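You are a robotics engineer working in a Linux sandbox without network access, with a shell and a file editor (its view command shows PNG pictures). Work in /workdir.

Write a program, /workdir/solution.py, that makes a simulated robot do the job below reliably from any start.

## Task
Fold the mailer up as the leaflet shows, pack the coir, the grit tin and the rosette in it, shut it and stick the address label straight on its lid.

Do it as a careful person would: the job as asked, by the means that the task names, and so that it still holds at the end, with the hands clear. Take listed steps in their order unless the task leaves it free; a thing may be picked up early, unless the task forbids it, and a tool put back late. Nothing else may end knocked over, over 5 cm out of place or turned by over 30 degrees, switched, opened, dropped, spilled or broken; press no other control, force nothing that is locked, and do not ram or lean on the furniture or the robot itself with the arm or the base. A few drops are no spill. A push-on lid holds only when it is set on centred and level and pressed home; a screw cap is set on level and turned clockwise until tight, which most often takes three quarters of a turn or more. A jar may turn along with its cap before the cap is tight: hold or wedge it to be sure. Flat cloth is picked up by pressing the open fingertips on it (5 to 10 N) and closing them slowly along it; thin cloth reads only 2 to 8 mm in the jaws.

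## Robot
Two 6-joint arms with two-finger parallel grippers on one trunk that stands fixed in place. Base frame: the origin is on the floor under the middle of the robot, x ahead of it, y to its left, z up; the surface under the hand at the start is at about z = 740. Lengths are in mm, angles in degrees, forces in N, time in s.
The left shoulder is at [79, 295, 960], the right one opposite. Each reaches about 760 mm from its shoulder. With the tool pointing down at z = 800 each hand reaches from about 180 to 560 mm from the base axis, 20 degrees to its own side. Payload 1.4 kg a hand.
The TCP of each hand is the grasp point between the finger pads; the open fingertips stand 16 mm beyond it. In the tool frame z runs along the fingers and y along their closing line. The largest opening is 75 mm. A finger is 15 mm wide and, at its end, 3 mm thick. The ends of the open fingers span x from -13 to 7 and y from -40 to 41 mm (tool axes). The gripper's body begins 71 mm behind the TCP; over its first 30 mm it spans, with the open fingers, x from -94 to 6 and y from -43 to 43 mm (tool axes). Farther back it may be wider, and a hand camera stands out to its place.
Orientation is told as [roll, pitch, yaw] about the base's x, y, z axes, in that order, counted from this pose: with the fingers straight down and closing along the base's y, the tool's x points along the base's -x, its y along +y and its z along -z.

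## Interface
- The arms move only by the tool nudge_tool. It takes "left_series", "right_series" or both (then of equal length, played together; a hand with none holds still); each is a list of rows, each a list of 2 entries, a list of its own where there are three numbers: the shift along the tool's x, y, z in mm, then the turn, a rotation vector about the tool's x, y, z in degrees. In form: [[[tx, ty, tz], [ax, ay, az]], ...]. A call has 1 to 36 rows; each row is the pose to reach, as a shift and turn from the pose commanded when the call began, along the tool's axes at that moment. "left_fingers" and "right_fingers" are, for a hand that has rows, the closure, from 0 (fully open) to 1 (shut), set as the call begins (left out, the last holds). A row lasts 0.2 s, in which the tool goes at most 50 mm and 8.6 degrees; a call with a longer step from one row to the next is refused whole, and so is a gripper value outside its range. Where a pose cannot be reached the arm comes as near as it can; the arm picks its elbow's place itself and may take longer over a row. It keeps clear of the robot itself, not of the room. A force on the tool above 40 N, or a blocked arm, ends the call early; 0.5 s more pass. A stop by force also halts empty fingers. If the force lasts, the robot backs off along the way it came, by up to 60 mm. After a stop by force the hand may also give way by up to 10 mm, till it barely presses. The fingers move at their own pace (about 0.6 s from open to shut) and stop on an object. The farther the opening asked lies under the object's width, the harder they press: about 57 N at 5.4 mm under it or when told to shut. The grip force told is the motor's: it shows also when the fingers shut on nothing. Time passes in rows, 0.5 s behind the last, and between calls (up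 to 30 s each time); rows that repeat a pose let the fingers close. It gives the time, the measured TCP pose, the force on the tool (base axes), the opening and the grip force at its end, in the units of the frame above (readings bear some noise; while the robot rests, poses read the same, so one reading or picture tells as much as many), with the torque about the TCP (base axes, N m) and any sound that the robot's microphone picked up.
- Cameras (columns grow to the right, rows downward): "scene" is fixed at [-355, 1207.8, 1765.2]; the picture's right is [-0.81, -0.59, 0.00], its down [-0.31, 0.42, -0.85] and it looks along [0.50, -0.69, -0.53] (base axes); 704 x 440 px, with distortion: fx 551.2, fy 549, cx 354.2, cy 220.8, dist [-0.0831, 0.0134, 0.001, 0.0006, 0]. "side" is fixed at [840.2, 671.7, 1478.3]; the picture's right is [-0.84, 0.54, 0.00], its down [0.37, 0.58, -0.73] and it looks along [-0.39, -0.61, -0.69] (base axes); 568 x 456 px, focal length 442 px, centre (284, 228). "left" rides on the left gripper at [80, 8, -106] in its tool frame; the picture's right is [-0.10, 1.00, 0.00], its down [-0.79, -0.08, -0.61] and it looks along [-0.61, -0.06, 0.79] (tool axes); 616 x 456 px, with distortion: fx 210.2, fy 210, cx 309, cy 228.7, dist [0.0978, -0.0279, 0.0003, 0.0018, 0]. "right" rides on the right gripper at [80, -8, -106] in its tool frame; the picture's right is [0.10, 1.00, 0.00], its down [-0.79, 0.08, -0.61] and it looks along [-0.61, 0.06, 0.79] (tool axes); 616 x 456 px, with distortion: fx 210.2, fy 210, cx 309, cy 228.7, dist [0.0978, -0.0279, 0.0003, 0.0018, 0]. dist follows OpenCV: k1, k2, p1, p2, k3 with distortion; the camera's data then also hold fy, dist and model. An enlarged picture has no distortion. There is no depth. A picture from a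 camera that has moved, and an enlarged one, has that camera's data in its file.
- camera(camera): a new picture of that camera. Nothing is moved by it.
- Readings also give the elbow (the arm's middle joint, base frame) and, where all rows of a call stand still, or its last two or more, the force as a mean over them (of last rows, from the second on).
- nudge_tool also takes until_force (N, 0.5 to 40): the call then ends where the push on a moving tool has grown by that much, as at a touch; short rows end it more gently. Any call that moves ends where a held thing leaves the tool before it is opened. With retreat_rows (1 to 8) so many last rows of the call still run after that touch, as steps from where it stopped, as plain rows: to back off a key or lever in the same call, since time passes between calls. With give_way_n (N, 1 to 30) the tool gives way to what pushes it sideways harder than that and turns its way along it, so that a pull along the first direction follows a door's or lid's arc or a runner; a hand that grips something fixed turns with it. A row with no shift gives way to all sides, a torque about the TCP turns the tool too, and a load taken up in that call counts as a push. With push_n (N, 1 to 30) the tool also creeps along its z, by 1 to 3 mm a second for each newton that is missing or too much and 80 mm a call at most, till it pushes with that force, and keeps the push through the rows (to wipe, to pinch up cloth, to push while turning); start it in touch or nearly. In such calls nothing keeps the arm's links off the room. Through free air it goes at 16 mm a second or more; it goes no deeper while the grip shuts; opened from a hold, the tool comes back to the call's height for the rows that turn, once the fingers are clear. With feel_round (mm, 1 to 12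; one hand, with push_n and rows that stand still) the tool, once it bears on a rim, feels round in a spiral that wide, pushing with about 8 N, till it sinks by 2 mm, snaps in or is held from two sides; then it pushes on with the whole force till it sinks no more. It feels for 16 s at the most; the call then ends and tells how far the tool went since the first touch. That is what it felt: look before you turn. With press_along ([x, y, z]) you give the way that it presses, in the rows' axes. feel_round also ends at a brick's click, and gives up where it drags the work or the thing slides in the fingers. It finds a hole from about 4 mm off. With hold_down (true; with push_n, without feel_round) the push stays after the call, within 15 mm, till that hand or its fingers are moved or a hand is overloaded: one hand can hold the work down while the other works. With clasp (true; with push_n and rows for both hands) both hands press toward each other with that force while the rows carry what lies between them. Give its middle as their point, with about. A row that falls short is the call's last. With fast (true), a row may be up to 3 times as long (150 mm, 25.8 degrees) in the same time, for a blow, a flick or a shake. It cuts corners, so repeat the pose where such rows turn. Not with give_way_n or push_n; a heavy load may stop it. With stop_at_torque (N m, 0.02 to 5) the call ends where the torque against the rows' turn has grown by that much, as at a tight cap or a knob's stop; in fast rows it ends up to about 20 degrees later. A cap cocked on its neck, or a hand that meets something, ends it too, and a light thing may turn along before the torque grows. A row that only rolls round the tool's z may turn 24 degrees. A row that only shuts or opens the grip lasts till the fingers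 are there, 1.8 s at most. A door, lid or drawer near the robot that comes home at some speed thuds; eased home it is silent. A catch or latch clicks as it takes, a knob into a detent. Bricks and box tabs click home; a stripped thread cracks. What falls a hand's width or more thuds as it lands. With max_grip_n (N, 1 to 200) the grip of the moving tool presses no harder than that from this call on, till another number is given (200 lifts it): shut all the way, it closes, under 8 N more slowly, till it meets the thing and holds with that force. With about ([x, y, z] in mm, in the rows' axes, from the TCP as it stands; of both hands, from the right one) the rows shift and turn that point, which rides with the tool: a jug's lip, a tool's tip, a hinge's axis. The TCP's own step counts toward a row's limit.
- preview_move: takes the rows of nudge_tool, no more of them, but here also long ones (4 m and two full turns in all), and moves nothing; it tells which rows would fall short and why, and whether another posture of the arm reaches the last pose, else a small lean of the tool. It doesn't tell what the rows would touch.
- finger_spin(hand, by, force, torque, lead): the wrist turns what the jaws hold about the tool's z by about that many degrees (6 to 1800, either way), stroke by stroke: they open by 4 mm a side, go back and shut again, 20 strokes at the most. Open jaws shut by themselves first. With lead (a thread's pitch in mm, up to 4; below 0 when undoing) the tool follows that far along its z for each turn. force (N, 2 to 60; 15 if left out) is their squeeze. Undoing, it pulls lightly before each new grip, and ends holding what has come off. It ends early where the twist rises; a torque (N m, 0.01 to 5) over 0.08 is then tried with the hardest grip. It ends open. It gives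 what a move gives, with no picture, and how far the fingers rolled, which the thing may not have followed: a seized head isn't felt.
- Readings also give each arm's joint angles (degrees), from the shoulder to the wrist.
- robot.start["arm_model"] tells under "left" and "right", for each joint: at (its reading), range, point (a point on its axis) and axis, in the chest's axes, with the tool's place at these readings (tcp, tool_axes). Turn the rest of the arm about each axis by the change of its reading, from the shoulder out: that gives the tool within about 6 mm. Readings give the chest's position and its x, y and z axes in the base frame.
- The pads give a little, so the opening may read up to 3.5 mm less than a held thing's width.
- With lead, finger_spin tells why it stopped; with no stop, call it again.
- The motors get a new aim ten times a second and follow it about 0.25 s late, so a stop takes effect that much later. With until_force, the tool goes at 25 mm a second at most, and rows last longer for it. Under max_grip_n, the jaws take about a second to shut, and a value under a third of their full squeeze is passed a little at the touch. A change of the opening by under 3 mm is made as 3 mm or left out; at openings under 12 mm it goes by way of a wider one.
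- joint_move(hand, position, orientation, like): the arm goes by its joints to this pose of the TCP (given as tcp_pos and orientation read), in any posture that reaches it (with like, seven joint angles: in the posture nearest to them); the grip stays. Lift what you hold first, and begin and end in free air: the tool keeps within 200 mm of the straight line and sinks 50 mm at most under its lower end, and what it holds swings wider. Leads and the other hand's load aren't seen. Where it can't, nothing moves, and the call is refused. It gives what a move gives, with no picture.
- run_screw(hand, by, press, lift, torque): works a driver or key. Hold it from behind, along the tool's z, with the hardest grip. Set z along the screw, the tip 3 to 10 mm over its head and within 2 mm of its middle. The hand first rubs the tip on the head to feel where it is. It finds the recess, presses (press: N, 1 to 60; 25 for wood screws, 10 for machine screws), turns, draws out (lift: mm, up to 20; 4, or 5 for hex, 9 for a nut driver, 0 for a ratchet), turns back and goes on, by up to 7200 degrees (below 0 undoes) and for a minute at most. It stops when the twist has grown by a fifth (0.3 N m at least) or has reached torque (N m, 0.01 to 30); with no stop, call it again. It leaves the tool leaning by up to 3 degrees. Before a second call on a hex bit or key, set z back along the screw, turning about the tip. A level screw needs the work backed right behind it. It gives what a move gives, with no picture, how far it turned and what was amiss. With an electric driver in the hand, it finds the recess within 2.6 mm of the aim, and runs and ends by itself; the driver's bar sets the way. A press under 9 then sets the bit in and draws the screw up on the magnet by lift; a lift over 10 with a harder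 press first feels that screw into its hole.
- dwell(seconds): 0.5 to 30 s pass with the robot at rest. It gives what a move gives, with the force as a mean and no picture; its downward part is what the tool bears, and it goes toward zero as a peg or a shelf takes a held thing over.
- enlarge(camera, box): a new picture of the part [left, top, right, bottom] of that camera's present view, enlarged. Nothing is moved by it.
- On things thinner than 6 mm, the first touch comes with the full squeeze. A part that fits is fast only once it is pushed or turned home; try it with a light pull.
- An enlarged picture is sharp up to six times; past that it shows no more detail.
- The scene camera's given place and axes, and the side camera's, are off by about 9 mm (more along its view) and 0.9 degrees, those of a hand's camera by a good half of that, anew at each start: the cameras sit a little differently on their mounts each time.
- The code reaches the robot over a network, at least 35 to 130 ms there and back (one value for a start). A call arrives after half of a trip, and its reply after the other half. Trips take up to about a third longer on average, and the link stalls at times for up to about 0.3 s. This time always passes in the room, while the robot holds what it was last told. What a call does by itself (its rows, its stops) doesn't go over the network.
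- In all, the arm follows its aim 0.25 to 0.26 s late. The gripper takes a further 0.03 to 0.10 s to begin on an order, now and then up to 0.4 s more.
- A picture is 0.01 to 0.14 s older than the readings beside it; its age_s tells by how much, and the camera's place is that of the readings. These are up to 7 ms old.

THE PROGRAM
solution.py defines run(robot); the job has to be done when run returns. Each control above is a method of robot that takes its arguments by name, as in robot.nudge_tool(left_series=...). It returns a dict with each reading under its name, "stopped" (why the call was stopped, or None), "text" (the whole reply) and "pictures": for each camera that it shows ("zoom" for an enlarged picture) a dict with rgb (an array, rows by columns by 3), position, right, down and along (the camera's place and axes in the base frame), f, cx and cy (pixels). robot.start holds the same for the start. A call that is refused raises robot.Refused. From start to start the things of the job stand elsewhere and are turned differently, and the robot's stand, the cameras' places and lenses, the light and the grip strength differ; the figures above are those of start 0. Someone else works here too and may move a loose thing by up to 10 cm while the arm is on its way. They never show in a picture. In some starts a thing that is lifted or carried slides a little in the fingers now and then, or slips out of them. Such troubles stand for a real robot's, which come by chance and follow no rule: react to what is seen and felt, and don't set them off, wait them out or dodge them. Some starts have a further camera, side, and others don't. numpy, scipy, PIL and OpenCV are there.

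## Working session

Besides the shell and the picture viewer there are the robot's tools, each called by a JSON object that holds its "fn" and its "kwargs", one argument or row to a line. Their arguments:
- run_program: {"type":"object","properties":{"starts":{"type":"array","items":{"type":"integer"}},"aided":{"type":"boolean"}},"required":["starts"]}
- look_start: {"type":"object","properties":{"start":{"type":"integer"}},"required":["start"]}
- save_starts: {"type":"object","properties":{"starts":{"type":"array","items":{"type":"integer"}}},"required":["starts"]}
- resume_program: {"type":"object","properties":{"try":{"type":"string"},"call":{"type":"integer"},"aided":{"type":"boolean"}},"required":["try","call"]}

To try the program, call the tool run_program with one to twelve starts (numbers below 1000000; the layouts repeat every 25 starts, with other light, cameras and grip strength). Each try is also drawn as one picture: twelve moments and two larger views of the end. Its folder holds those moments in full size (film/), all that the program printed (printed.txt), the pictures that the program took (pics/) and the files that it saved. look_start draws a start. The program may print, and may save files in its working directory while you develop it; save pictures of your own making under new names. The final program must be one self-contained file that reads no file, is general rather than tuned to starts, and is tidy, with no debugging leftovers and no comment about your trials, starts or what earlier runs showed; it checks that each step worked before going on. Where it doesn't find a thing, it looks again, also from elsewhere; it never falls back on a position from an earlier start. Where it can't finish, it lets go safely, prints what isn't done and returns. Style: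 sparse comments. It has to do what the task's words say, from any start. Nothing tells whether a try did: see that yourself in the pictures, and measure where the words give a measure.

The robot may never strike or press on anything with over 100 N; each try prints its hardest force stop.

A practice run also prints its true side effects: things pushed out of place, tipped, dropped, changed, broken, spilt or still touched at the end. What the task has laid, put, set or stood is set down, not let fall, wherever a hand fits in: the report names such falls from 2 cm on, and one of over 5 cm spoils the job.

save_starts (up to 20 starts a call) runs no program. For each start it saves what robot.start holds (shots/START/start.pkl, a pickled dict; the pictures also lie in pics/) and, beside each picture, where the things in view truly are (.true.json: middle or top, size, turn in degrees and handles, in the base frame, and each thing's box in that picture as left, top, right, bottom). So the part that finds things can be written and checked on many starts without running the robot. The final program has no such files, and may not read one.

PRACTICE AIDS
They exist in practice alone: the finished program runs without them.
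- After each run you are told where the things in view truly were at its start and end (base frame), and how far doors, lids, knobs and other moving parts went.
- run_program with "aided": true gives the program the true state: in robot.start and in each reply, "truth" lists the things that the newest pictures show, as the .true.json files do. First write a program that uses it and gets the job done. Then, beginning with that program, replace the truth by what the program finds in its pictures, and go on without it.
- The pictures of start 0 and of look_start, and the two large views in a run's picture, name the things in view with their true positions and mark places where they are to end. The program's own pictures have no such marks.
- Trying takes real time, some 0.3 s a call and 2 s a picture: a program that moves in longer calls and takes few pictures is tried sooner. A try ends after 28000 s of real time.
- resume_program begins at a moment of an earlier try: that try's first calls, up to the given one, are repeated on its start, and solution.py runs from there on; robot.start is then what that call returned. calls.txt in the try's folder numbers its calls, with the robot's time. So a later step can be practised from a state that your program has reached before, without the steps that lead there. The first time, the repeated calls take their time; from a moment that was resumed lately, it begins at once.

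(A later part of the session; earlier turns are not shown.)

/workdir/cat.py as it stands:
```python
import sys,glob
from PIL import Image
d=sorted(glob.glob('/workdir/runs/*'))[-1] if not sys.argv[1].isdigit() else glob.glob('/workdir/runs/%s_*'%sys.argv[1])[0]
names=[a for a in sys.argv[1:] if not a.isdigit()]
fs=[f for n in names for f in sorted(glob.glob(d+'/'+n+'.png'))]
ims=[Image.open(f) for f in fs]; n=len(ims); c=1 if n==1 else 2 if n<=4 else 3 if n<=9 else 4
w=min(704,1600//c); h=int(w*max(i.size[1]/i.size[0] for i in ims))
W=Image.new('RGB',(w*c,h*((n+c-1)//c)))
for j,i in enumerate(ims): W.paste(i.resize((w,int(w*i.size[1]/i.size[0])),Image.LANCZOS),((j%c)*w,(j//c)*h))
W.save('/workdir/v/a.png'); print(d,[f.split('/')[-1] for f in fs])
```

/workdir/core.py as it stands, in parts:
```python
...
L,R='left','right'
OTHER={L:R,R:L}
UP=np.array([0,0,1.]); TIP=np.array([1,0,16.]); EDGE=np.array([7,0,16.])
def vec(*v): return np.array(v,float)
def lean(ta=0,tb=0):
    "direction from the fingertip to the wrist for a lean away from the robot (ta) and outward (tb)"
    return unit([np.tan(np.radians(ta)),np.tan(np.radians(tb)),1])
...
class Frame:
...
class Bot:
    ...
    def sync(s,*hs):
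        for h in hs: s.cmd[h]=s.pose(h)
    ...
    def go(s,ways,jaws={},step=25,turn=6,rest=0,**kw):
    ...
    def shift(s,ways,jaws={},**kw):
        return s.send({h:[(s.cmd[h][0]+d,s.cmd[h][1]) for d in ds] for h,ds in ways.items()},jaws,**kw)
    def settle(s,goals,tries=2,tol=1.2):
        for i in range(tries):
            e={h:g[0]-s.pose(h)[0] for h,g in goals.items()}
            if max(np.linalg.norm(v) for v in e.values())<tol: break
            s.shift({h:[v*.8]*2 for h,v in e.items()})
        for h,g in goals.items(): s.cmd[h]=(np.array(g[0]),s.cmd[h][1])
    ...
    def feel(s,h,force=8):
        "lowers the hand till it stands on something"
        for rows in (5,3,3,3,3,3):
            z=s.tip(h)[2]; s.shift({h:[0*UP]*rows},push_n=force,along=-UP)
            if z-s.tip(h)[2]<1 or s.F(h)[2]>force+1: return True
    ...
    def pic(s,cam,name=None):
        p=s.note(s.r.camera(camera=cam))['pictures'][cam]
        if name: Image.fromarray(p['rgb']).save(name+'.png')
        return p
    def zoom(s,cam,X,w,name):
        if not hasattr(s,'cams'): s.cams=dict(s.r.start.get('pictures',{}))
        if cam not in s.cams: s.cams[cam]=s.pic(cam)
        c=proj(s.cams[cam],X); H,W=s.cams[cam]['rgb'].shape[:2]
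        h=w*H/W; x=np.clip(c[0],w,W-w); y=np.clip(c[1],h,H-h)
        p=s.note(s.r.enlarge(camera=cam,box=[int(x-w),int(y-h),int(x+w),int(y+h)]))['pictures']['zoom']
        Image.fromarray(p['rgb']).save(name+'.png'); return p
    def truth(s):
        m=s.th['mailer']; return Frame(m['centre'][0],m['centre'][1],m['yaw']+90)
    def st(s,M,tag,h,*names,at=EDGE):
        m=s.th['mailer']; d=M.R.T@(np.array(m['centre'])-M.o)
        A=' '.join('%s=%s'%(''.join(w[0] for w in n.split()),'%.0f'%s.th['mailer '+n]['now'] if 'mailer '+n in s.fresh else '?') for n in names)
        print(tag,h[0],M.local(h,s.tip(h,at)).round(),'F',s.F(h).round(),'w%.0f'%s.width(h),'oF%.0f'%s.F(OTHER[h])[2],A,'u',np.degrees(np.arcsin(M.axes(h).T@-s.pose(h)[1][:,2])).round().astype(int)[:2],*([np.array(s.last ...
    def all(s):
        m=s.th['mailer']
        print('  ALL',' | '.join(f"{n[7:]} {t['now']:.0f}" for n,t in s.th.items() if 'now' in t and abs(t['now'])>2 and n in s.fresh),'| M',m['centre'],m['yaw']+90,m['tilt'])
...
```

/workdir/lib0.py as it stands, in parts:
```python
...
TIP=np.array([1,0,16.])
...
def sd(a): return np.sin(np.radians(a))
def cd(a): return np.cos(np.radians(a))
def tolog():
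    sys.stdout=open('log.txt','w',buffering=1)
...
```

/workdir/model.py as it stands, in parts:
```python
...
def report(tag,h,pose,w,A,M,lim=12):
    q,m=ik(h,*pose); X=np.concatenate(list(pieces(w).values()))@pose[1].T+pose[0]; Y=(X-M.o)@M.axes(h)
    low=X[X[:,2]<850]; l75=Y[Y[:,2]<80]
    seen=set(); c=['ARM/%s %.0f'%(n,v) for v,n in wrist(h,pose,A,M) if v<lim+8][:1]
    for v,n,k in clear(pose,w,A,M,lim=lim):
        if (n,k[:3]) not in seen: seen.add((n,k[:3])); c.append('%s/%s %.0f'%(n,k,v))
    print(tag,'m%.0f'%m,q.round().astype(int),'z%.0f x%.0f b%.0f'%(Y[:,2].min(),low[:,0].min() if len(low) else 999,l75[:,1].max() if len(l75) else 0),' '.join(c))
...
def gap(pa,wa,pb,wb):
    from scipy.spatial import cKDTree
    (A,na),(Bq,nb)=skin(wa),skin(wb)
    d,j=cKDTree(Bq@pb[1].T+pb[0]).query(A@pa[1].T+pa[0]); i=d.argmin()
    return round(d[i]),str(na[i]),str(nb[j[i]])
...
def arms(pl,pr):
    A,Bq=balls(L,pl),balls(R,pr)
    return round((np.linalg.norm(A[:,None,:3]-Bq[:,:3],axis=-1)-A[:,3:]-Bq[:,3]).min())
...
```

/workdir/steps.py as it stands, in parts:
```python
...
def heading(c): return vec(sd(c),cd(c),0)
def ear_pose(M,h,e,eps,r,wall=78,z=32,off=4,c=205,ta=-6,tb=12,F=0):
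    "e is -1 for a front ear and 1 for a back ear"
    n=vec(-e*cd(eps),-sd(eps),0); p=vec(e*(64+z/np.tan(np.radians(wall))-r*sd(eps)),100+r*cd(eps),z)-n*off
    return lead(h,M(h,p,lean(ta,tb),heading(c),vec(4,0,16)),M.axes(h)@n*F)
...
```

```bash
cd /workdir; python3 cat.py 004 'z_leaf*'; ./lg 078 | tail -70
```

```text
/workdir/runs/004_start7 ['z_leaf.png', 'z_leaf1.png', 'z_leaf2.png', 'z_leaf3.png', 'z_leaf4.png']
drag l [  8. 119.   2.] F [ 2. -6.  8.] w0 oF8  u [1 4] M -4 -23 1 r-1 t0
drag l [  8. 131.   1.] F [ 3. -7.  8.] w0 oF9  u [1 5] M -3 -13 1 r0 t0
up l [ 10. 143.  65.] F [ 1.  0. -5.] w0 oF-3  u [0 0] M -3 -12 2 r-1 t0
down l [-109.   25.    3.] F [-1.  1. 12.] w75 oF-1 fw=0 u [-5  6] M 0 0 2 r0 t0
slid l [-92.  25.   3.] F [-6.  2.  6.] w75 oF-1 fw=0 u [-4  7] M 0 0 2 r0 t0
eased l [-92.  25.   3.] F [-2. -2.  7.] w75 oF-2 fw=0 u [-4  7] M 0 0 2 r0 t0
pressed l [-93.  26.   2.] F [-2. -1. 24.] w75 oF-0 fw=0 u [-3  6] M 0 0 2 r0 t0
 -0.01 0.05 0.10 1.04shut l [-92.  27.   0.] F [-7. -4. 23.] w74 oF-1 fw=0 u [-1  6] M 0 0 1 r0 t0
roll l [-89.  26.  24.] F [ 3. -2. 28.] w72 oF-0 fw=37 u [34  6] M 0 0 1 r0 t0
  SHORT left  (row 1: the arm can't take that pose from this posture; short by 0.0 mm and 3.0 degrees)
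open l [-92.  25.  30.] F [ 0. -0.  2.] w75 oF-0 fw=13 u [35  7] M -1 -0 2 r0 t0
off l [-97.  23.  42.] F [ 6. -3. -3.] w75 oF-0 fw=13 u [34  7] M -1 1 2 r0 t0
down l [-34. 223.   2.] F [-2. -1. 12.] w74 oF-0 low=0 lwt=0 liw=-0 u [-5  5] M 0 0 2 r0 t0
slid l [-35. 209.   1.] F [-2.  4.  5.] w75 oF-0 low=-0 lwt=0 liw=-0 u [-5  3] M 0 -2 2 r1 t0
eased l [-35. 210.   1.] F [ 0. -1.  7.] w75 oF-1 low=-0 lwt=0 liw=-0 u [-5  3] M 0 -3 2 r1 t0
pressed l [-35. 210.  -0.] F [-2. -1. 23.] w75 oF-0 low=-0 lwt=0 liw=-0 u [-5  3] M 0 -3 2 r1 t0
 -0.07 0.05 0.32 0.99shut l [-35. 208.  -1.] F [ 0.  8. 24.] w73 oF-0 low=-0 lwt=1 liw=0 u [-5  1] M 0 -3 2 r1 t0
roll l [-36. 207.  24.] F [ 0. -6. 30.] w71 oF-0 low=-0 lwt=5 liw=37 u [ -6 -39] M -1 -3 2 r1 t0
open l [-35. 208.  25.] F [ 0. -7. 29.] w74 oF-0 low=-0 lwt=1 liw=13 u [ -5 -39] M -1 -3 2 r1 t0
off l [-34. 217.  45.] F [ 4. -3. -2.] w75 oF-0 low=-0 lwt=0 liw=13 u [ -6 -37] M -2 -0 2 r1 t0
down r [-35. 220.   4.] F [-0. -1. 12.] w75 oF-2 row=-0 rwt=0 riw=-0 u [-5  6] M 0 0 2 r0 t0
slid r [-36. 206.   2.] F [-4. -6.  5.] w75 oF-1 row=-0 rwt=0 riw=-0 u [-5  3] M 0 0 2 r0 t0
eased r [-36. 207.   2.] F [ 1. -0.  7.] w75 oF-1 row=-0 rwt=0 riw=-0 u [-5  3] M 0 0 2 r0 t0
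pressed r [-38. 208.   0.] F [ 1. -0. 23.] w75 oF-1 row=-0 rwt=0 riw=-0 u [-5  3] M 0 0 2 r0 t0
 -0.21 0.26 0.91shut r [-38. 204.   0.] F [ 3. -8. 25.] w71 oF-1 row=-0 rwt=-0 riw=0 u [-4  2] M 0 0 2 r-1 t0
roll r [-39. 198.  11.] F [ 1.  6. 18.] w47 oF-1 row=-0 rwt=-0 riw=6 u [ -4 -35] M -3 -6 2 r1 t0
open r [-38. 210.  20.] F [ 2.  5. 22.] w74 oF-0 row=-0 rwt=-0 riw=6 u [ -5 -38] M -4 -9 2 r1 t0
off r [-37. 216.  36.] F [ 4.  4. -2.] w75 oF-0 row=0 rwt=-0 riw=6 u [ -6 -34] M -4 -9 2 r1 t0
  ALL front wall 13 | right inner wall 6 | left inner wall 13 | M [362.0, 42.0, 742.0] 1.0 0
drag l [ 27. 123.   1.] F [ 6. -2.  9.] w0 oF7  u [-3  3] M 20 -18 1 r-1 t0
drag l [ 10. 135.   1.] F [ 4. -3.  8.] w0 oF9  u [-3  3] M 8 -9 1 r-1 t0
up l [ -3. 142.  67.] F [ 0.  1. -4.] w0 oF-4  u [1 1] M 6 -7 2 r-1 t0
down l [203. 129.   1.] F [-7.  1.  9.] w75 oF0 llw=0 l=0 u [-15   5] M 0 0 2 r0 t0
slid l [203. 116.   0.] F [-9.  5.  5.] w75 oF-0 llw=0 l=0 u [-15   2] M 0 0 2 r0 t0
eased l [203. 117.   0.] F [-1.  2.  8.] w75 oF0 llw=0 l=0 u [-15   2] M 0 0 2 r0 t0
pressed l [202. 118.  -3.] F [-4.  1. 22.] w75 oF-0 llw=0 l=0 u [-15   2] M 0 0 2 r0 t0
 -0.10 0.14 0.48 1.03shut l [203. 115.  -3.] F [-7.  8. 24.] w71 oF-1 llw=0 l=0 u [-14   1] M 0 0 2 r0 t0
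roll l [207. 118.  21.] F [-7. -2. 21.] w56 oF-0 llw=42 l=0 u [-17 -38] M 0 0 2 r0 t0
open l [207. 123.  27.] F [-4. -0. 23.] w74 oF-0 llw=19 l=0 u [-17 -39] M 0 0 2 r0 t0
off l [204. 130.  30.] F [10. -6. -2.] w75 oF0 llw=19 l=0 u [-15 -34] M 0 0 2 r0 t0
set l [192. 155.  23.] F [-10.  -3.   3.] w46 oF-0 llw=19 l=0 bw=-0 u [ 0 55] M 0 0 2 r0 t0
in l [191. 126.  22.] F [11.  7. -0.] w46 oF-1 llw=19 l=0 bw=-0 u [ 1 55] M 0 0 2 r0 t0
shut l [191. 121.  26.] F [10.  3. -2.] w2 oF-0 llw=33 l=0 bw=-0 u [ 0 57] M -2 -1 1 r-1 t0
held l [191. 121.  26.] F [ 4.  1. -1.] w2 oF22 llw=33 l=1 bw=0 lbe=0 u [ 0 57] M -2 -1 1 r-1 t0
rest l [144. 131. 100.] F [-8. -4.  1.] w2 oF18 llw=18 l=5 bw=45 lbe=0 u [-1 66] M 3 -2 1 r-2 t0
free l [144. 131. 101.] F [-7. -3.  0.] w2 oF-4 llw=18 l=4 bw=45 lbe=0 u [-1 66] M 4 -2 2 r-1 t0
moved l [142. 129.  97.] F [ 4. -0. -3.] w2 oF2 llw=18 l=3 bw=46 lbe=0 u [-1 66] M 29 -1 6 r0 t4
held l [143. 129. 101.] F [1. 1. 0.] w2 oF21 llw=18 l=3 bw=46 lbe=0 u [-1 66] M 9 -4 1 r0 t0
106 l [ 33. 131. 117.] F [ 6.  6. -3.] w2 oF22 llw=2 l=? bw=108 lbe=0 u [-10  59] M 9 -6 4 r0 t2
free l [ 29. 130. 116.] F [ 5.  2. -1.] w2 oF-3 llw=-0 l=5 bw=103 lbe=0 u [-9 59] M 2 -11 3 r2 t1
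away l [ 29. 130. 116.] F [ 4.  2. -1.] w2 oF-3 llw=-1 l=5 bw=? lbe=0 u [-9 59] M 1 -11 3 r2 t1
142 l [-40. 125.  76.] F [-1.  2.  6.] w2 oF1 llw=-8 l=10 bw=? lbe=-2 u [-19  59] M -17 -17 2 r0 t0
on l [-40. 125.  76.] F [-0.  1.  5.] w2 oF3 llw=-8 l=10 bw=136 lbe=-2 u [-19  59] M -17 -17 2 r1 t0
on r [22. 51. 60.] F [-1. -0.  3.] w0 oF5 bw=136 l=10 rbe=-2 u [3 4] M 0 0 2 r1 t0
142 r [14. 53. 44.] F [ 3.  3. 11.] w0 oF-6 bw=140 l=1 rbe=-7 u [2 4] M 3 1 2 r0 t0
156 r [ 7. 54. 34.] F [ 4. -1. 24.] w0 oF7 bw=146 l=-5 rbe=-20 u [-2  3] M 3 -0 1 r0 t0
167 r [ 4. 56. 28.] F [ 2. -1. 28.] w0 oF9 bw=150 l=-6 rbe=-31 u [-1  3] M 5 -1 1 r-1 t0
173 r [ 2. 57. 23.] F [ 4. -0. 30.] w0 oF4 bw=153 l=-9 rbe=-42 u [-1  3] M 5 -1 1 r-1 t0
178 r [ 1. 58. 19.] F [ 0. -1. 30.] w0 oF0 bw=157 l=-14 rbe=-56 u [0 2] M 5 -1 1 r-1 t0
off l [-32. 126.  85.] F [ 1. -1. -4.] w2 oF-3 llw=-9 l=-0 bw=? lbe=-31 u [-18  58] M -7 -16 8 r0 t6
up l [ 52. 131. 128.] F [-7. -2. -0.] w2 oF-3 llw=4 l=-2 bw=? lbe=-31 u [-4 59] M 2 -11 7 r0 t4
off l [ 49. 168. 151.] F [-6. -3. -0.] w36 oF-2 llw=4 l=? bw=? lbe=-31 u [-4 59] M -0 -11 1 r2 t0
  ALL right inner wall 6 | left inner wall 13 | left back ear -31 | left lid wing 4 | M [411.0, 53.0, 741.0] 3.0 0
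106 222.3 s camera
```

View /workdir/v/a.png

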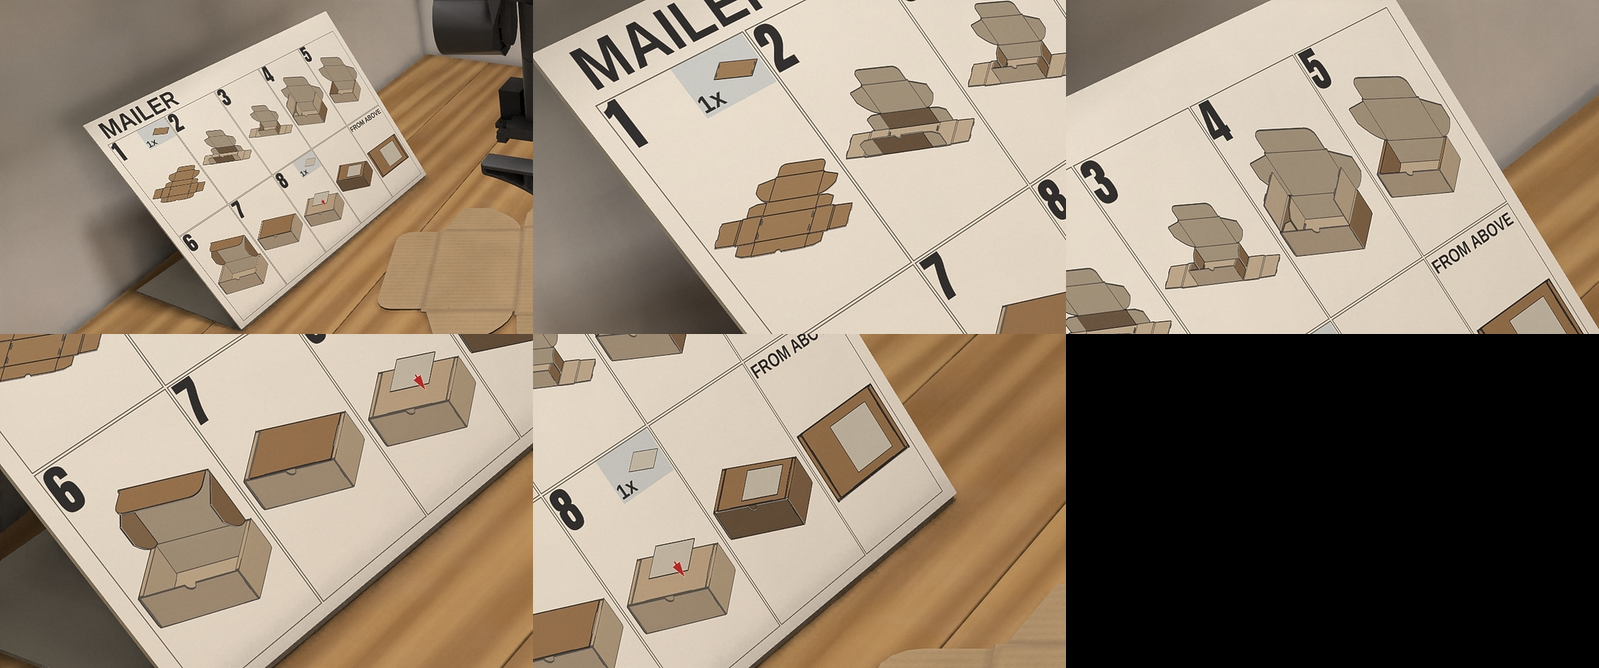

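View /workdir/start0/pics/000_scene.png

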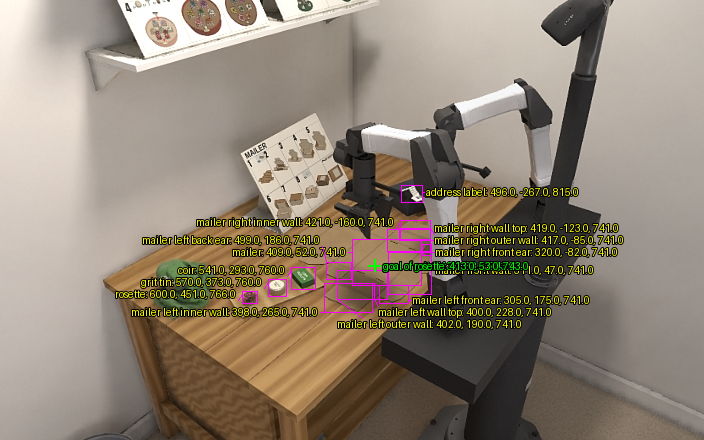

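```bash
cd /workdir; cat > t1.py <<'E'
from steps import *
from model import *
M=Frame(411,53,3)
A=dict(front=90,back=88,lid=0,be=-31,inner=13)
for h in (L,R):
  for eps,r,c,ta,tb in [(-55,50,240,5,30),(-30,48,240,0,30),(0,48,240,-10,32),(30,46,228,-20,32),(60,45,210,-25,30),(90,44,195,-22,20),(120,44,190,-20,15),(150,44,188,-18,12),(165,44,188,-18,12)]:
    A2=dict(A); A2['be'+h[0].upper()]=max(eps,-31)
    report('%s be %d'%(h[0],eps),h,ear_pose(M,h,1,eps,r,88,36,4,c,ta,tb),0,A2,M)
  for eps,r,c,ta,tb in [(-20,50,198,-6,8),(0,48,198,-6,8),(60,45,198,-6,14),(90,44,198,-3,17),(120,44,195,0,20),(150,44,190,0,23),(165,44,188,0,23)]:
    A2=dict(A); A2['fe'+h[0].upper()]=max(eps,0)
    P=ear_pose(M,h,-1,eps,r,90,36,4,c,ta,tb); H=M(OTHER[h],(-64,62,42),lean(0,12),heading(0))
    report('%s fe %d %s %d'%(h[0],eps,gap(P,0,H,0),arms(*((P,H) if h==L else (H,P)))),h,P,0,A2,M)
  report('hold',h,M(h,(-64,62,42),lean(0,12),heading(0)),0,A,M)
E
python3 t1.py
```

```text
l be -55 m14 [ 1 68 52 64 60 29] z32 x495 b246 wingL/cam -1 beL/fin+ 6 beL/tip+ 7 wingL/stalk 10
l be -30 m31 [-1 57 71 51 60 29] z33 x472 b250 beL/tip+ -4 beL/fin- 3
l be 0 m56 [-3 45 95 30 58 31] z34 x434 b263 beL/tip+ -4 beL/fin+ 3 wingL/body 6
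l be 30 m58 [ -3  35 116   8  60  46] z34 x391 b269 beL/tip+ -2 beL/fin+ 1 wingL/body 12
l be 60 m45 [  0  30 130  -6  64  65] z33 x360 b270 beL/tip- -0 beL/fin- 4
l be 90 m32 [  8  26 131  -2  76  86] z33 x351 b231 beL/tip- -0 beL/fin- 5
l be 120 m22 [ 14  26 128   3  82  96] z34 x366 b204 beL/tip- -1 beL/fin- 4
l be 150 m17 [ 17  30 120  10  85 101] z34 x383 b180 ARM/wingL 14 wingL/body -2 beL/tip- -0 beL/fin- 4 lid/body 6 wingL/root- 10 wingL/fin- 10
l be 165 m17 [ 17  31 117  11  85 101] z34 x394 b174 ARM/wingL 7 wingL/body -12 lid/body -3 beL/tip- -0 wingL/root- 0 wingL/fin- 1 wingL/neck 3 beL/fin- 5 lid/root- 7 back/fin- 8 back/tip- 8 lid/fin- 9 wingL/tip- 11 lid/tip- 11
l fe -20 (49, 'cam', 'body') 144 m35 [  8  13 140  19  83  83] z35 x270 b210 feL/tip- 10 feL/fin- 11
l fe 0 (51, 'cam', 'root+') 148 m36 [  7  16 136  20  83  82] z35 x286 b212 feL/tip- -4 feL/fin- 0
l fe 60 (44, 'cam', 'body') 145 m37 [  6  25 126  21  77  81] z34 x328 b244 feL/tip- -1 feL/fin- 2
l fe 90 (31, 'cam', 'body') 130 m35 [  8  29 121  24  74  83] z33 x340 b231 feL/tip- -1 feL/fin- 4
l fe 120 (18, 'cam', 'body') 116 m30 [ 10  31 119  25  71  88] z33 x340 b210 ARM/wingL 11 feL/tip+ -1 feL/fin+ 4
l fe 150 (14, 'cam', 'body') 107 m22 [ 13  29 124  20  68  96] z32 x326 b193 feL/tip+ -1 feL/fin+ -1 front/fin+ 10
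l fe 165 (12, 'cam', 'body') 101 m18 [ 14  27 127  18  68 100] z32 x316 b187 feL/fin+ -4 feL/tip+ -2 front/fin+ 1 front/tip+ 5
hold m57 [ 34  26 116  31  80 -52] z41 x319 b73 front/tip+ -2 front/fin- -2
r be -55 m-3 [14 86 14 79 60 37] z32 x516 b246 wingR/cam -1 beR/fin- 6 beR/tip- 7 wingR/stalk 10
r be -30 m15 [13 66 53 55 60 38] z33 x495 b250 beR/tip- -4 beR/fin+ 3
r be 0 m47 [12 51 84 30 60 41] z34 x458 b263 beR/tip- -4 beR/fin+ 3 wingR/body 6
r be 30 m61 [ 13  41 107   7  63  56] z34 x414 b269 beR/tip- -2 beR/fin+ 1 wingR/body 12
r be 60 m42 [ 17  35 120  -6  69  76] z33 x380 b270 beR/tip+ -0 beR/fin+ 4
r be 90 m23 [ 23  33 119   1  80  95] z33 x367 b231 beR/tip+ -0 beR/fin+ 4
r be 120 m14 [ 28  35 113   8  85 104] z34 x377 b204 beR/tip+ -1 beR/fin+ 4
r be 150 m10 [ 30  39 104  16  88 108] z34 x392 b180 ARM/wingR 15 wingR/body -2 beR/tip+ -0 beR/fin+ 4 lid/body 6 wingR/root+ 10 wingR/fin+ 10
r be 165 m10 [ 30  41 100  18  88 108] z34 x402 b174 ARM/tuck 4 wingR/body -12 lid/body -3 beR/tip+ -0 wingR/root+ 0 wingR/fin+ 1 wingR/neck 3 beR/fin+ 5 lid/root+ 7 back/fin+ 8 back/tip+ 8 lid/fin+ 9 wingR/tip+ 11 lid/tip+ 11
r fe -20 (49, 'cam', 'body') 138 m23 [ 26  22 128  22  85  95] z35 x287 b210 feR/tip+ 10 feR/fin+ 11
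r fe 0 (51, 'cam', 'root-') 141 m25 [ 24  24 124  23  85  93] z35 x304 b212 feR/tip+ -4 feR/fin+ 0
r fe 60 (44, 'cam', 'body') 143 m27 [ 22  32 114  24  79  91] z34 x345 b244 feR/tip+ -1 feR/fin+ 2
r fe 90 (31, 'cam', 'body') 133 m25 [ 24  36 108  27  75  93] z33 x355 b231 feR/tip+ -1 feR/fin+ 4
r fe 120 (18, 'cam', 'body') 121 m20 [ 25  38 105  28  72  98] z33 x353 b210 ARM/wingR 11 feR/tip+ -0 feR/fin- 4
r fe 150 (14, 'cam', 'body') 107 m12 [ 28  37 111  23  69 106] z32 x336 b193 feR/tip- -1 feR/fin- -1 front/fin- 10
r fe 165 (12, 'cam', 'body') 98 m9 [ 29  35 113  21  69 109] z32 x326 b187 feR/fin- -4 feR/tip- -2 front/fin- 1 front/tip- 5
hold m50 [ 45  38  95  38  81 -47] z41 x327 b73 front/tip+ -2 front/fin+ -2
```

```bash
cd /workdir; cat > t1.py <<'E'
from steps import *
from model import *
A=dict(front=13,back=88,lid=0,be=-31,inner=13)
def FP(M,h,th,r,b=55,inc=0,c=0):
    w=vec(-cd(th),0,sd(th)); return M(h,vec(-64,b,1.5)+r*w,w*cd(inc)+vec(0,sd(inc),0),heading(c))
for x,y,yaw in [(411,53,3),(440,53,3),(411,53,20)]:
  M=Frame(x,y,yaw)
  for h in (R,L):
    for th,r,inc,c in [(40,75,0,0),(40,45,0,0),(40,45,20,0),(40,45,35,0),(40,45,0,180),(35,45,20,0),(90,42,12,0)]:
      P=FP(M,h,th,r,55,inc,c); print(x,yaw,h[0],th,r,inc,c,'W',(P[0]+P[1]@[-44,0,-166]).round(),end=' '); report('',h,P,46,A,M,lim=0)
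E
python3 t1.py
```

```text
411 3 r 40 75 0 0 W [151.  29. 907.]  m41 [ 75  34 124   2 137 -27] z30 x182 b61 
411 3 r 40 45 0 0 W [174.  31. 887.]  m43 [ 71  38 123  -5 135 -32] z11 x171 b61 front/tip+ -3
411 3 r 40 45 20 0 W [174. -34. 890.]  m31 [ 67  32 144 -43 120 -48] z10 x182 b196 front/tip+ -3
411 3 r 40 45 35 0 W [185. -82. 883.]  m20 [ 60  36 155 -68 103 -56] z9 x180 b217 front/tip+ -3 front/fin+ -0
411 3 r 40 45 0 180 W [179. -59. 887.]  m-21 [ 64  29 146 -25 132 139] z11 x178 b154 front/tip- -3
411 3 r 35 45 20 0 W [162. -35. 874.]  m29 [ 69  37 146 -52 124 -51] z5 x142 b196 front/tip+ -5
411 3 r 90 42 12 0 W [350.   1. 971.]  m49 [ 46  39  94  39  81 -46] z42 x304 b66 
411 3 l 40 75 0 0 W [150.  49. 907.]  m32 [ 70  24 143  -5 137 -25] z30 x181 b61 
411 3 l 40 45 0 0 W [173.  51. 887.]  m33 [ 66  30 142 -15 136 -31] z11 x172 b61 front/tip- -3
411 3 l 40 45 20 0 W [166. 115. 890.]  m13 [ 60  28 162 -56 119 -49] z10 x172 b196 front/tip- -3
411 3 l 40 45 35 0 W [172. 163. 883.]  m-0 [ 51  39 171 -88  99 -58] z9 x176 b217 front/tip- -3 front/fin- -0
411 3 l 40 45 0 180 W [168. 140. 887.]  m-19 [ 56  24 164 -39 131 137] z11 x165 b154 front/tip+ -3
411 3 l 35 45 20 0 W [154. 115. 874.]  m12 [ 63  36 163 -68 124 -50] z5 x142 b196 front/tip- -5
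411 3 l 90 42 12 0 W [345.  98. 971.]  m56 [ 35  26 114  32  81 -51] z42 x296 b66 
440 3 r 40 75 0 0 W [180.  29. 907.]  m43 [ 70  35 123  -2 135 -33] z30 x211 b61 
440 3 r 40 45 0 0 W [203.  31. 887.]  m45 [ 67  39 121  -8 133 -38] z11 x200 b61 front/tip+ -3
440 3 r 40 45 20 0 W [203. -34. 890.]  m33 [ 62  34 142 -43 116 -52] z10 x211 b196 front/tip+ -3
440 3 r 40 45 35 0 W [214. -82. 883.]  m23 [ 55  36 151 -65  98 -59] z9 x209 b217 front/tip+ -3 front/fin+ -0
440 3 r 40 45 0 180 W [208. -59. 887.]  m-15 [ 59  31 143 -28 129 133] z11 x207 b154 front/tip- -3
440 3 r 35 45 20 0 W [191. -35. 874.]  m32 [ 64  38 143 -53 120 -55] z5 x171 b196 front/tip+ -5
440 3 r 90 42 12 0 W [379.   1. 971.]  m45 [ 43  43  86  43  81 -49] z42 x333 b66 
440 3 l 40 75 0 0 W [179.  49. 907.]  m33 [ 65  25 142 -11 135 -33] z30 x210 b61 
440 3 l 40 45 0 0 W [202.  51. 887.]  m35 [ 60  31 140 -19 133 -38] z11 x201 b61 front/tip- -3
440 3 l 40 45 20 0 W [195. 115. 890.]  m16 [ 54  29 159 -56 115 -54] z10 x201 b196 front/tip- -3
440 3 l 40 45 35 0 W [201. 163. 883.]  m6 [ 44  37 167 -82  94 -62] z9 x205 b217 front/tip- -3 front/fin- -0
440 3 l 40 45 0 180 W [197. 140. 887.]  m-12 [ 49  26 161 -43 127 130] z11 x194 b154 front/tip+ -3
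440 3 l 35 45 20 0 W [183. 115. 874.]  m15 [ 57  37 160 -69 119 -55] z5 x171 b196 front/tip- -5
440 3 l 90 42 12 0 W [374.  98. 971.]  m53 [ 33  31 107  35  80 -54] z42 x325 b66 
411 20 r 40 75 0 0 W [169. -46. 907.]  m29 [ 67  26 146 -31 124 -56] z30 x183 b61 
411 20 r 40 45 0 0 W [191. -38. 887.]  m33 [ 64  33 142 -36 122 -59] z11 x169 b61 front/tip+ -3
411 20 r 40 45 20 0 W [ 210. -100.  890.]  m20 [ 53  31 155 -59  96 -69] z10 x199 b196 front/tip+ -3
411 20 r 40 45 35 0 W [ 234. -142.  883.]  m17 [ 42  35 158 -70  73 -75] z9 x203 b217 front/tip+ -3 front/fin+ -0
411 20 r 40 45 0 180 W [ 222. -122.  887.]  m9 [ 48  30 156 -53 111 109] z11 x188 b154 front/tip- -3
411 20 r 35 45 20 0 W [ 198. -104.  874.]  m16 [ 55  38 157 -72  99 -71] z5 x159 b196 front/tip+ -5
411 20 r 90 42 12 0 W [368. -15. 971.]  m44 [ 43  40  91  44  79 -67] z42 x319 b66 
411 20 l 40 75 0 0 W [162. -27. 907.]  m38 [ 73  37 115  31 140   4] z30 x150 b61 
411 20 l 40 45 0 0 W [184. -19. 887.]  m38 [ 69  40 117  22 140  -2] z11 x150 b61 front/tip- -3
411 20 l 40 45 20 0 W [159.  41. 890.]  m32 [ 69  29 143 -23 136 -23] z10 x157 b196 front/tip- -3
411 20 l 40 45 35 0 W [151.  89. 883.]  m16 [ 67  32 159 -60 126 -37] z9 x157 b217 front/tip- -3 front/fin- -0
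411 20 l 40 45 0 180 W [153.  66. 887.]  m-59 [ 68  29 141   8 140 177] z11 x131 b154 front/tip+ -3
411 20 l 35 45 20 0 W [147.  37. 874.]  m32 [ 72  34 143 -28 141 -24] z5 x149 b196 front/tip- -5
411 20 l 90 42 12 0 W [334.  77. 971.]  m59 [ 39  27 114  29  84 -30] z42 x281 b66 
```

```bash
cd /workdir; python3 - <<'E'
import re
s=open('core.py').read()
s=s.replace("""            s.shift({h:[v*.8]*2 for h,v in e.items()})""","""            s.shift({h:[v*min(.8,12/np.linalg.norm(v))]*2 for h,v in e.items()})""")
open('core.py','w').write(s)
s=open('steps.py').read()
s+='''
def wall_grip(M,h,th,r=46,inc=0,b=58,d=(0,0,0)):
    w=vec(-cd(th),0,sd(th)); return M(h,vec(-64,b,1.5)+r*w+d,w*cd(inc)+vec(0,sd(inc),0),heading(0))
def front_grip(B,M,h,e=46,w=70):
    s=lambda t: B.st(M,t,h,'front wall','back wall',at=TIP)
    W=lambda a,z: M(h,(a,58,z),vec(-cd(e),0,sd(e)),heading(0),pad=vec(-sd(e),0,-cd(e))*w/2)
    B.go({h:[wall_grip(M,h,70,160),W(-135,60),W(-145,12)]},{h:w},rest=1); s('over')
    B.feel(h,5); s('down'); d=M.R@(1,0,0)
    B.shift({h:[d*min(34,5*i) for i in range(1,10)]},push_n=3,along=-UP); s('slid')
    B.sync(h); B.shift({h:[UP*z for z in (2,4,6,6,6)]},{h:0}); s('shut')
    B.go({h:[wall_grip(M,h,60,48,4),wall_grip(M,h,75,48,8),wall_grip(M,h,91,46,12)]},step=10,rest=1); s('up')
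'''
open('steps.py','w').write(s)
E
cat > solution.py <<'E'
import sys; sys.path.insert(0,'/workdir')
from steps import *
def run(robot):
    tolog(); B=Bot(robot); B.pic('scene'); M=B.truth()
    front_grip(B,M,R); B.all()
    B.zoom('scene',M.o+(0,0,40),130,'s1'); B.zoom('side',M.o+(0,0,40),130,'s2')
E
```

```text
(no output)
```

{"fn": "resume_program", "kwargs": {
  "try": "078",
  "call": 106,
  "aided": true
}}

```text
refused: try: one of 069_start15, 070_start15, 071_start15, 072_start15, 073_start15, 074_start15, 075_start15, 076_start15, 077_start15, 078_start15, 079_start15, 080_start15
```

```bash
cd /workdir; ./lg; python3 cat.py 's?'
```

```text
drag l [  8. 118.   1.] F [ 3. -6.  8.] w0 oF7  u [1 4] M -4 -26 1 r-1 t0
drag l [  9. 132.   1.] F [ 4. -7.  8.] w0 oF9  u [1 5] M -3 -15 1 r-1 t0
up l [ 11. 144.  65.] F [ 0.  0. -3.] w0 oF-2  u [0 0] M -3 -13 2 r-1 t0
down l [-109.   25.    3.] F [-0.  0. 10.] w75 oF0 fw=0 u [-5  6] M 0 0 2 r0 t0
slid l [-93.  26.   3.] F [-6.  3.  6.] w75 oF0 fw=0 u [-3  6] M 0 0 2 r0 t0
eased l [-93.  26.   3.] F [-0. -2.  4.] w75 oF0 fw=0 u [-3  6] M 0 0 2 r0 t0
pressed l [-94.  27.   2.] F [-2.  0. 24.] w75 oF-0 fw=0 u [-3  6] M 0 0 2 r0 t0
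 -0.06 0.07 0.09 1.03  STOP stopped in row 1 (left hand): the force on the tool passed its limit at 40 N (the readings are from after the stop); the
shut l [-93.  26.   1.] F [-3.  1.  5.] w72 oF-1 fw=0 u [-1  6] M 0 0 2 r0 t0
roll l [-93.  25.  23.] F [ 5. -3. 28.] w72 oF-1 fw=0 u [35  6] M 0 0 1 r0 t0
open l [-93.  25.  24.] F [ 5. -3. 28.] w72 oF-0 fw=0 u [35  6] M 0 0 1 r0 t0
off l [-103.   26.   42.] F [ 5. -3. -3.] w74 oF-1 fw=0 u [33  6] M -2 1 2 r0 t0
down l [-37. 223.   2.] F [-2. -1. 11.] w73 oF0 low=0 lwt=0 liw=-0 u [-5  5] M 0 0 2 r0 t0
slid l [-38. 206.   1.] F [0. 2. 8.] w74 oF-0 low=-0 lwt=0 liw=-0 u [-5  3] M 0 -5 2 r1 t0
eased l [-38. 206.   1.] F [-1.  0.  6.] w74 oF-1 low=-0 lwt=0 liw=-0 u [-5  3] M 0 -5 2 r1 t0
pressed l [-39. 206.   0.] F [-1.  0. 23.] w73 oF-0 low=-0 lwt=0 liw=-0 u [-4  3] M 0 -5 2 r1 t0
 -0.03 0.06 0.33 1.01shut l [-39. 205.  -1.] F [ 0.  8. 24.] w72 oF-0 low=-0 lwt=0 liw=0 u [-4  1] M 0 -6 2 r1 t0
roll l [-38. 203.  25.] F [ 0. -6. 29.] w71 oF-1 low=-0 lwt=4 liw=38 u [ -5 -39] M -1 -6 2 r1 t0
  SHORT left  (row 1: the arm can't take that pose from this posture; short by 0.0 mm and 4.0 degrees)
open l [-35. 205.  32.] F [ 0. -1.  2.] w75 oF0 low=-0 lwt=0 liw=14 u [ -6 -40] M -2 -6 2 r1 t0
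off l [-35. 213.  47.] F [ 3. -2. -2.] w75 oF-0 low=0 lwt=-0 liw=14 u [ -6 -39] M -2 -4 2 r1 t0
down r [-32. 222.   3.] F [-3. -2. 11.] w75 oF-1 row=-0 rwt=0 riw=-0 u [-6  5] M 0 0 2 r0 t0
slid r [-34. 207.   2.] F [-4. -6.  6.] w75 oF-1 row=-0 rwt=-0 riw=0 u [-5  3] M 0 2 2 r0 t0
eased r [-33. 207.   2.] F [1. 0. 6.] w75 oF-1 row=-0 rwt=-0 riw=0 u [-5  3] M 0 2 2 r0 t0
pressed r [-34. 208.  -0.] F [ 1. -1. 23.] w75 oF-1 row=-0 rwt=-0 riw=0 u [-5  3] M 0 2 2 r0 t0
 -0.00 0.71shut r [-35. 206.  -0.] F [ 3. -4. 25.] w68 oF-1 row=-0 rwt=-1 riw=1 u [-5  3] M 0 1 2 r0 t0
roll r [-37. 202.  16.] F [ 1.  5. 26.] w67 oF-1 row=-0 rwt=1 riw=37 u [ -4 -35] M -6 1 2 r1 t0
open r [-36. 205.  18.] F [ 4.  8. 27.] w74 oF-1 row=-0 rwt=-2 riw=12 u [ -5 -36] M -6 1 2 r1 t0
off r [-35. 215.  36.] F [ 3.  5. -2.] w75 oF-0 row=0 rwt=-2 riw=12 u [ -5 -33] M -6 -4 2 r1 t0
  ALL right inner wall 12 | left inner wall 14 | M [359.0, 52.0, 742.0] 1.0 0
drag l [ 26. 124.   1.] F [ 5. -3.  7.] w0 oF9  u [-3  3] M 20 -16 1 r-1 t0
drag l [  9. 135.   1.] F [ 6. -4.  7.] w0 oF8  u [-3  3] M 7 -7 1 r0 t0
up l [ -4. 140.  67.] F [-1.  0. -3.] w0 oF-4  u [1 0] M 6 -6 2 r0 t0
down l [203. 129.   1.] F [-2. -0. 10.] w75 oF-0 llw=0 l=0 u [-15   5] M 0 0 2 r0 t0
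slid l [204. 116.   0.] F [-8.  5.  5.] w75 oF-0 llw=0 l=0 u [-15   2] M 0 0 2 r0 t0
eased l [204. 117.   0.] F [ 3. -0.  8.] w75 oF0 llw=0 l=0 u [-15   3] M 0 0 2 r0 t0
pressed l [203. 118.  -3.] F [-4.  1. 22.] w75 oF-0 llw=0 l=0 u [-15   2] M 0 0 2 r0 t0
 -0.07 0.03 0.41 0.94shut l [203. 115.  -3.] F [-2.  6. 25.] w70 oF-1 llw=0 l=0 u [-15   1] M 0 0 2 r0 t0
  STOP stopped in row 14 (left hand): the force on the tool passed its limit at 40 N (the readings are from after the stop); th
roll l [208. 116.  25.] F [-8.  4.  4.] w55 oF-1 llw=40 l=0 u [-17 -37] M -1 0 2 r0 t0
open l [208. 123.  31.] F [ 1. -1.  6.] w74 oF0 llw=6 l=0 u [-17 -39] M -1 -1 2 r-1 t0
off l [207. 135.  58.] F [10. -5. -2.] w75 oF0 llw=12 l=0 u [-17 -37] M -1 -1 2 r-1 t0
set l [192. 156.  24.] F [-10.  -2.   4.] w46 oF-1 llw=12 l=0 bw=-0 u [ 1 55] M 0 0 2 r0 t0
  STOP stopped in row 5 (left hand): the force on the tool passed its limit at 40 N (the readings are from after the stop); the
in l [195. 145.  27.] F [-12.  -4.   4.] w46 oF-0 llw=12 l=0 bw=-0 u [ 0 54] M 0 0 2 r0 t0
shut l [186. 126.  18.] F [ 7.  2. -4.] w0 oF-1 llw=12 l=0 bw=-0 u [ 1 54] M 0 0 2 r0 t0
held l [186. 126.  18.] F [ 4.  0. -2.] w0 oF26 llw=12 l=0 bw=-0 lbe=0 u [ 1 54] M 0 0 1 r0 t0
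rest l [141. 132. 100.] F [-4. -3.  2.] w0 oF24 llw=13 l=? bw=-0 lbe=0 u [-1 67] M 0 0 1 r0 t0
free l [140. 132. 100.] F [-2. -0.  2.] w0 oF-4 llw=13 l=? bw=0 lbe=0 u [-1 67] M 2 1 1 r0 t0
moved l [134. 132.  96.] F [ 6.  2. -2.] w0 oF2 llw=13 l=-0 bw=0 lbe=? u [-1 67] M -78 1 1 r0 t0
held l [136. 132.  97.] F [ 6.  3. -2.] w0 oF21 llw=13 l=-0 bw=0 lbe=0 u [-1 67] M -78 1 1 r0 t0
106 l [ 26. 138. 106.] F [ 5.  2. -3.] w0 oF20 llw=13 l=-0 bw=0 lbe=0 u [-7 59] M -78 1 1 r0 t0
free l [ 26. 138. 106.] F [ 5.  3. -1.] w0 oF-4 llw=13 l=? bw=0 lbe=0 u [-8 59] M -76 1 1 r0 t0
away l [ 26. 138. 106.] F [ 5.  2. -2.] w0 oF-3 llw=13 l=? bw=0 lbe=0 u [-7 59] M -76 1 1 r0 t0
  SHORT left   (row 10: joint 6 at its end (1 is at the shoulder); short by 6.0 mm and 3.0 degrees)
142 l [-31. 138.  67.] F [0. 0. 3.] w0 oF-1 llw=13 l=? bw=0 lbe=0 u [-19  56] M -76 1 1 r0 t0
on l [-28. 138.  69.] F [0. 1. 1.] w0 oF1 llw=? l=? bw=0 lbe=0 u [-19  56] M -76 1 1 r0 t0
on r [20. 51. 58.] F [-8. -7.  1.] w0 oF1 bw=0 l=? rbe=0 u [7 5] M 0 0 1 r0 t0
  SHORT left  (row 6: joint 6 at its end (1 is at the shoulder); short by 6.0 mm and 0.0 degrees)
142 r [14. 53. 48.] F [ 2.  2. -0.] w0 oF-4 bw=0 l=? rbe=0 u [7 4] M 0 0 1 r0 t0
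  SHORT left  (row 4: joint 6 at its end (1 is at the shoulder); short by 6.0 mm and 1.0 degrees)
156 r [ 5. 52. 36.] F [ 8.  8. -2.] w0 oF-3 bw=0 l=? rbe=0 u [8 4] M 0 0 1 r0 t0
  SHORT left  (row 3: joint 6 at its end (1 is at the shoulder); short by 6.0 mm and 0.0 degrees)
167 r [-0. 51. 27.] F [ 6.  4. -2.] w0 oF0 bw=0 l=? rbe=0 u [8 5] M 0 0 1 r0 t0
  SHORT left  (row 2: joint 6 at its end (1 is at the shoulder); short by 5.0 mm and 0.0 degrees)
173 r [-4. 52. 19.] F [ 6.  6. -3.] w0 oF-4 bw=0 l=? rbe=0 u [7 5] M 0 0 1 r0 t0
  SHORT left  (row 2: joint 6 at its end (1 is at the shoulder); short by 6.0 mm and 0.0 degrees)
178 r [-5. 49. 16.] F [2. 1. 1.] w0 oF-4 bw=0 l=? rbe=0 u [7 5] M 0 0 1 r0 t0
bent l [-78. 139.  78.] F [-3. -1.  2.] w0 oF1 llw=? l=? bw=0 lbe=? u [-10  58] M -76 1 1 r0 t0
bent r [-4. 48. 15.] F [1. 0. 1.] w0 oF2 bw=0 l=? rbe=0 u [7 5] M 0 0 1 r0 t0
  SHORT left  (row 7: joint 6 at its end (1 is at the shoulder); short by 3.0 mm and 1.0 degrees)
eased l [-102.  138.   71.] F [ 2.  1. -3.] w0 oF-3 llw=? l=? bw=0 lbe=? u [-16  57] M -76 1 1 r0 t0
off l [-102.  138.   71.] F [ 2.  2. -3.] w0 oF-1 llw=? l=? bw=? lbe=0 u [-16  57] M -76 1 1 r0 t0
up l [ -7. 135. 121.] F [-6. -2.  0.] w0 oF-0 llw=13 l=? bw=? lbe=0 u [ 0 57] M -76 1 1 r0 t0
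off l [ -6. 172. 146.] F [-6. -3.  0.] w36 oF-1 llw=13 l=? bw=? lbe=0 u [ 0 57] M -76 1 1 r0 t0
  ALL right inner wall 12 | left inner wall 14 | M [334.0, 69.0, 741.0] 1.0 0
  SHORT left   (row 18: the arm would meet the robot's body; short by 6.0 mm and 0.0 degrees)
  File "solution.py", line 10, in run
    front_push(B,B.truth()); park(B,L,R); B.pic('scene'); B.all()
    ~~~~~~~~~~^^^^^^^^^^^^^
  File "/workdir/steps.py", line 86, in front_push
    B.go({L:[W(-125,100),W(-144,60),W(-144,8)],R:[H(-30,130),H(5,80),H(19,14)]},{L:30,R:0},rest=1); B.settle({L:W(-144,3)}); s('near')
                                                                                                    ~~~~~~~~^^^^^^^^^^^^^^^
  File "/workdir/core.py", line 73, in settle
    s.shift({h:[v*.8]*2 for h,v in e.items()})
108 221.0 s nudge_tool
/workdir/runs/080_start15 ['s1.png', 's2.png']
```

{"fn": "resume_program", "kwargs": {
  "try": "078_start15",
  "call": 106,
  "aided": true
}}

```text
start 15: the program ran to its end; ended at 237 s after 9 calls; force stops 0; side effects: none; picture: runs/081_start15/film.png
truly, at the start (base frame, mm): mailer middle [368.0, 19.0, 741.0], turned -91.0 degrees; coir middle [482.0, 425.0, 760.0], turned -83.0 degrees; mailer inside top [372.0, 19.0, 743.0], turned -91.0 degrees; grit tin middle [398.0, 415.0, 760.0], turned -83.0 degrees; rosette middle [315.0, 407.0, 766.0], turned -83.0 degrees; address label middle [375.0, -320.0, 815.0], turned -100.0 degrees; mailer right front ear middle [269.0, -109.0, 741.0], turned to -0.0 degrees (shut 90.0, open 0.0); mailer front wall middle [269.0, 20.0, 741.0], turned to 0.0 degrees (shut 90.0, open 0.0); mailer right outer wall middle [366.0, -119.0, 741.0], turned to 0.0 degrees (shut 90.0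, open 0.0); mailer right wall top middle [365.0, -157.0, 741.0], turned to 0.0 degrees (shut 90.0, open 0.0); mailer right inner wall middle [365.0, -194.0, 741.0], turned to 0.0 degrees (shut 90.0, open 0.0); mailer left front ear middle [272.0, 149.0, 741.0], turned to -0.0 degrees (shut 90.0, open 0.0); mailer right back ear middle [463.0, -111.0, 741.0], turned to 0.0 degrees (shut 90.0, open 0.0); mailer back wall middle [466.0, 18.0, 741.0], turned to -0.0 degrees (shut 90.0, open 0.0); mailer left outer wall middle [369.0, 157.0, 741.0], turned to 0.0 degrees (shut 90.0, open 0.0); goods board middle [398.0, 415.0, 744.0], turned -83.0 degrees
truly, at the end (base frame, mm): mailer middle [451.0, 78.0, 741.0], turned -80.0 degrees; coir middle [482.0, 425.0, 760.0], turned -83.0 degrees; mailer inside top [455.0, 79.0, 743.0], turned -80.0 degrees; grit tin middle [398.0, 415.0, 760.0], turned -83.0 degrees; rosette middle [315.0, 407.0, 766.0], turned -83.0 degrees; address label middle [375.0, -320.0, 815.0], turned -100.0 degrees; mailer right front ear middle [379.0, -66.0, 748.0], turned to 0.8 degrees (shut 90.0, open 0.0); mailer front wall middle [355.0, 61.0, 748.0], turned to 10.4 degrees (shut 90.0, open 0.0); mailer right outer wall middle [476.0, -58.0, 741.0], turned to -0.0 degrees (shut 90.0, open 0.0); mailer right wall top middle [482.0, -95.0, 742.0], turned to 0.5 degrees (shut 90.0, open 0.0); mailer right inner wall middle [489.0, -131.0, 746.0], turned to 6.4 degrees (shut 90.0, open 0.0); mailer back wall middle [517.0, 90.0, 776.0], turned to 85.7 degrees (shut 90.0, open 0.0); mailer right back ear middle [553.0, -30.0, 773.0], turned to -31.4 degrees (shut 90.0, open 0.0); mailer right lid wing middle [548.0, -24.0, 873.0], turned to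 0.2 degrees (shut 90.0, open 0.0); mailer left front ear middle [333.0, 188.0, 747.0], turned to 0.0 degrees (shut 90.0, open 0.0); mailer left inner wall middle [413.0, 287.0, 750.0], turned to 13.3 degrees (shut 90.0, open 0.0)
truly, parts that move: mailer right front ear turns from 90 (shut) to 0 (open) degrees: -0 at the start, -0 to 0.8 on the way, 0.8 at the end; mailer front wall turns from 90 (shut) to 0 (open) degrees: 0 at the start, 0 to 10.4 on the way, 10.4 at the end; mailer right outer wall turns from 90 (shut) to 0 (open) degrees: 0 at the start, 0 to 0.1 on the way, -0 at the end; mailer right wall top turns from 90 (shut) to 0 (open) degrees: 0 at the start, 0 to 0.5 on the way, 0.5 at the end; mailer right inner wall turns from 90 (shut) to 0 (open) degrees: 0 at the start, 0 to 6.4 on the way, 6.4 at the end; mailer left front ear turns from 90 (shut) to 0 (open) degrees: -0 at the start, -0 to -0 on the way, 0 at the end; mailer right back ear turns from 90 (shut) to 0 (open) degrees: 0 at the start, -31.4 to 0 on the way, -31.4 at the end; mailer back wall turns from 90 (shut) to 0 (open) degrees: -0 at the start, -0 to 88.7 on the way, 85.7 at the end
```

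```bash
cd /workdir; ./lg; python3 cat.py 's?'
```

```text
over r [-114.   61.   38.] F [-0. -1.  4.] w70 oF-1 fw=8 bw=89 u [-44  -1] M 5 -0 5 r-2 t3
down r [-113.   62.   32.] F [-3. -1.  9.] w70 oF-1 fw=8 bw=89 u [-45  -2] M 5 -0 11 r-2 t8
slid r [-79.  64.  33.] F [-5. -4.  7.] w70 oF-1 fw=8 bw=88 u [-45  -2] M 29 16 10 r5 t8
shut r [-79.  60.  33.] F [ 0.  2. -4.] w0 oF-1 fw=10 bw=86 u [-45  -1] M 41 23 1 r7 t0
up r [-61.  53.  45.] F [-7. -4.  1.] w0 oF-1 fw=10 bw=86 u [ 1 14] M 41 23 1 r7 t0
  ALL right inner wall 6 | front wall 10 | back wall 86 | right back ear -31 | lid -3 | M [451.0, 78.0, 741.0] 10.0 0
115 236.8 s enlarge
/workdir/runs/081_start15 ['s1.png', 's2.png']
```

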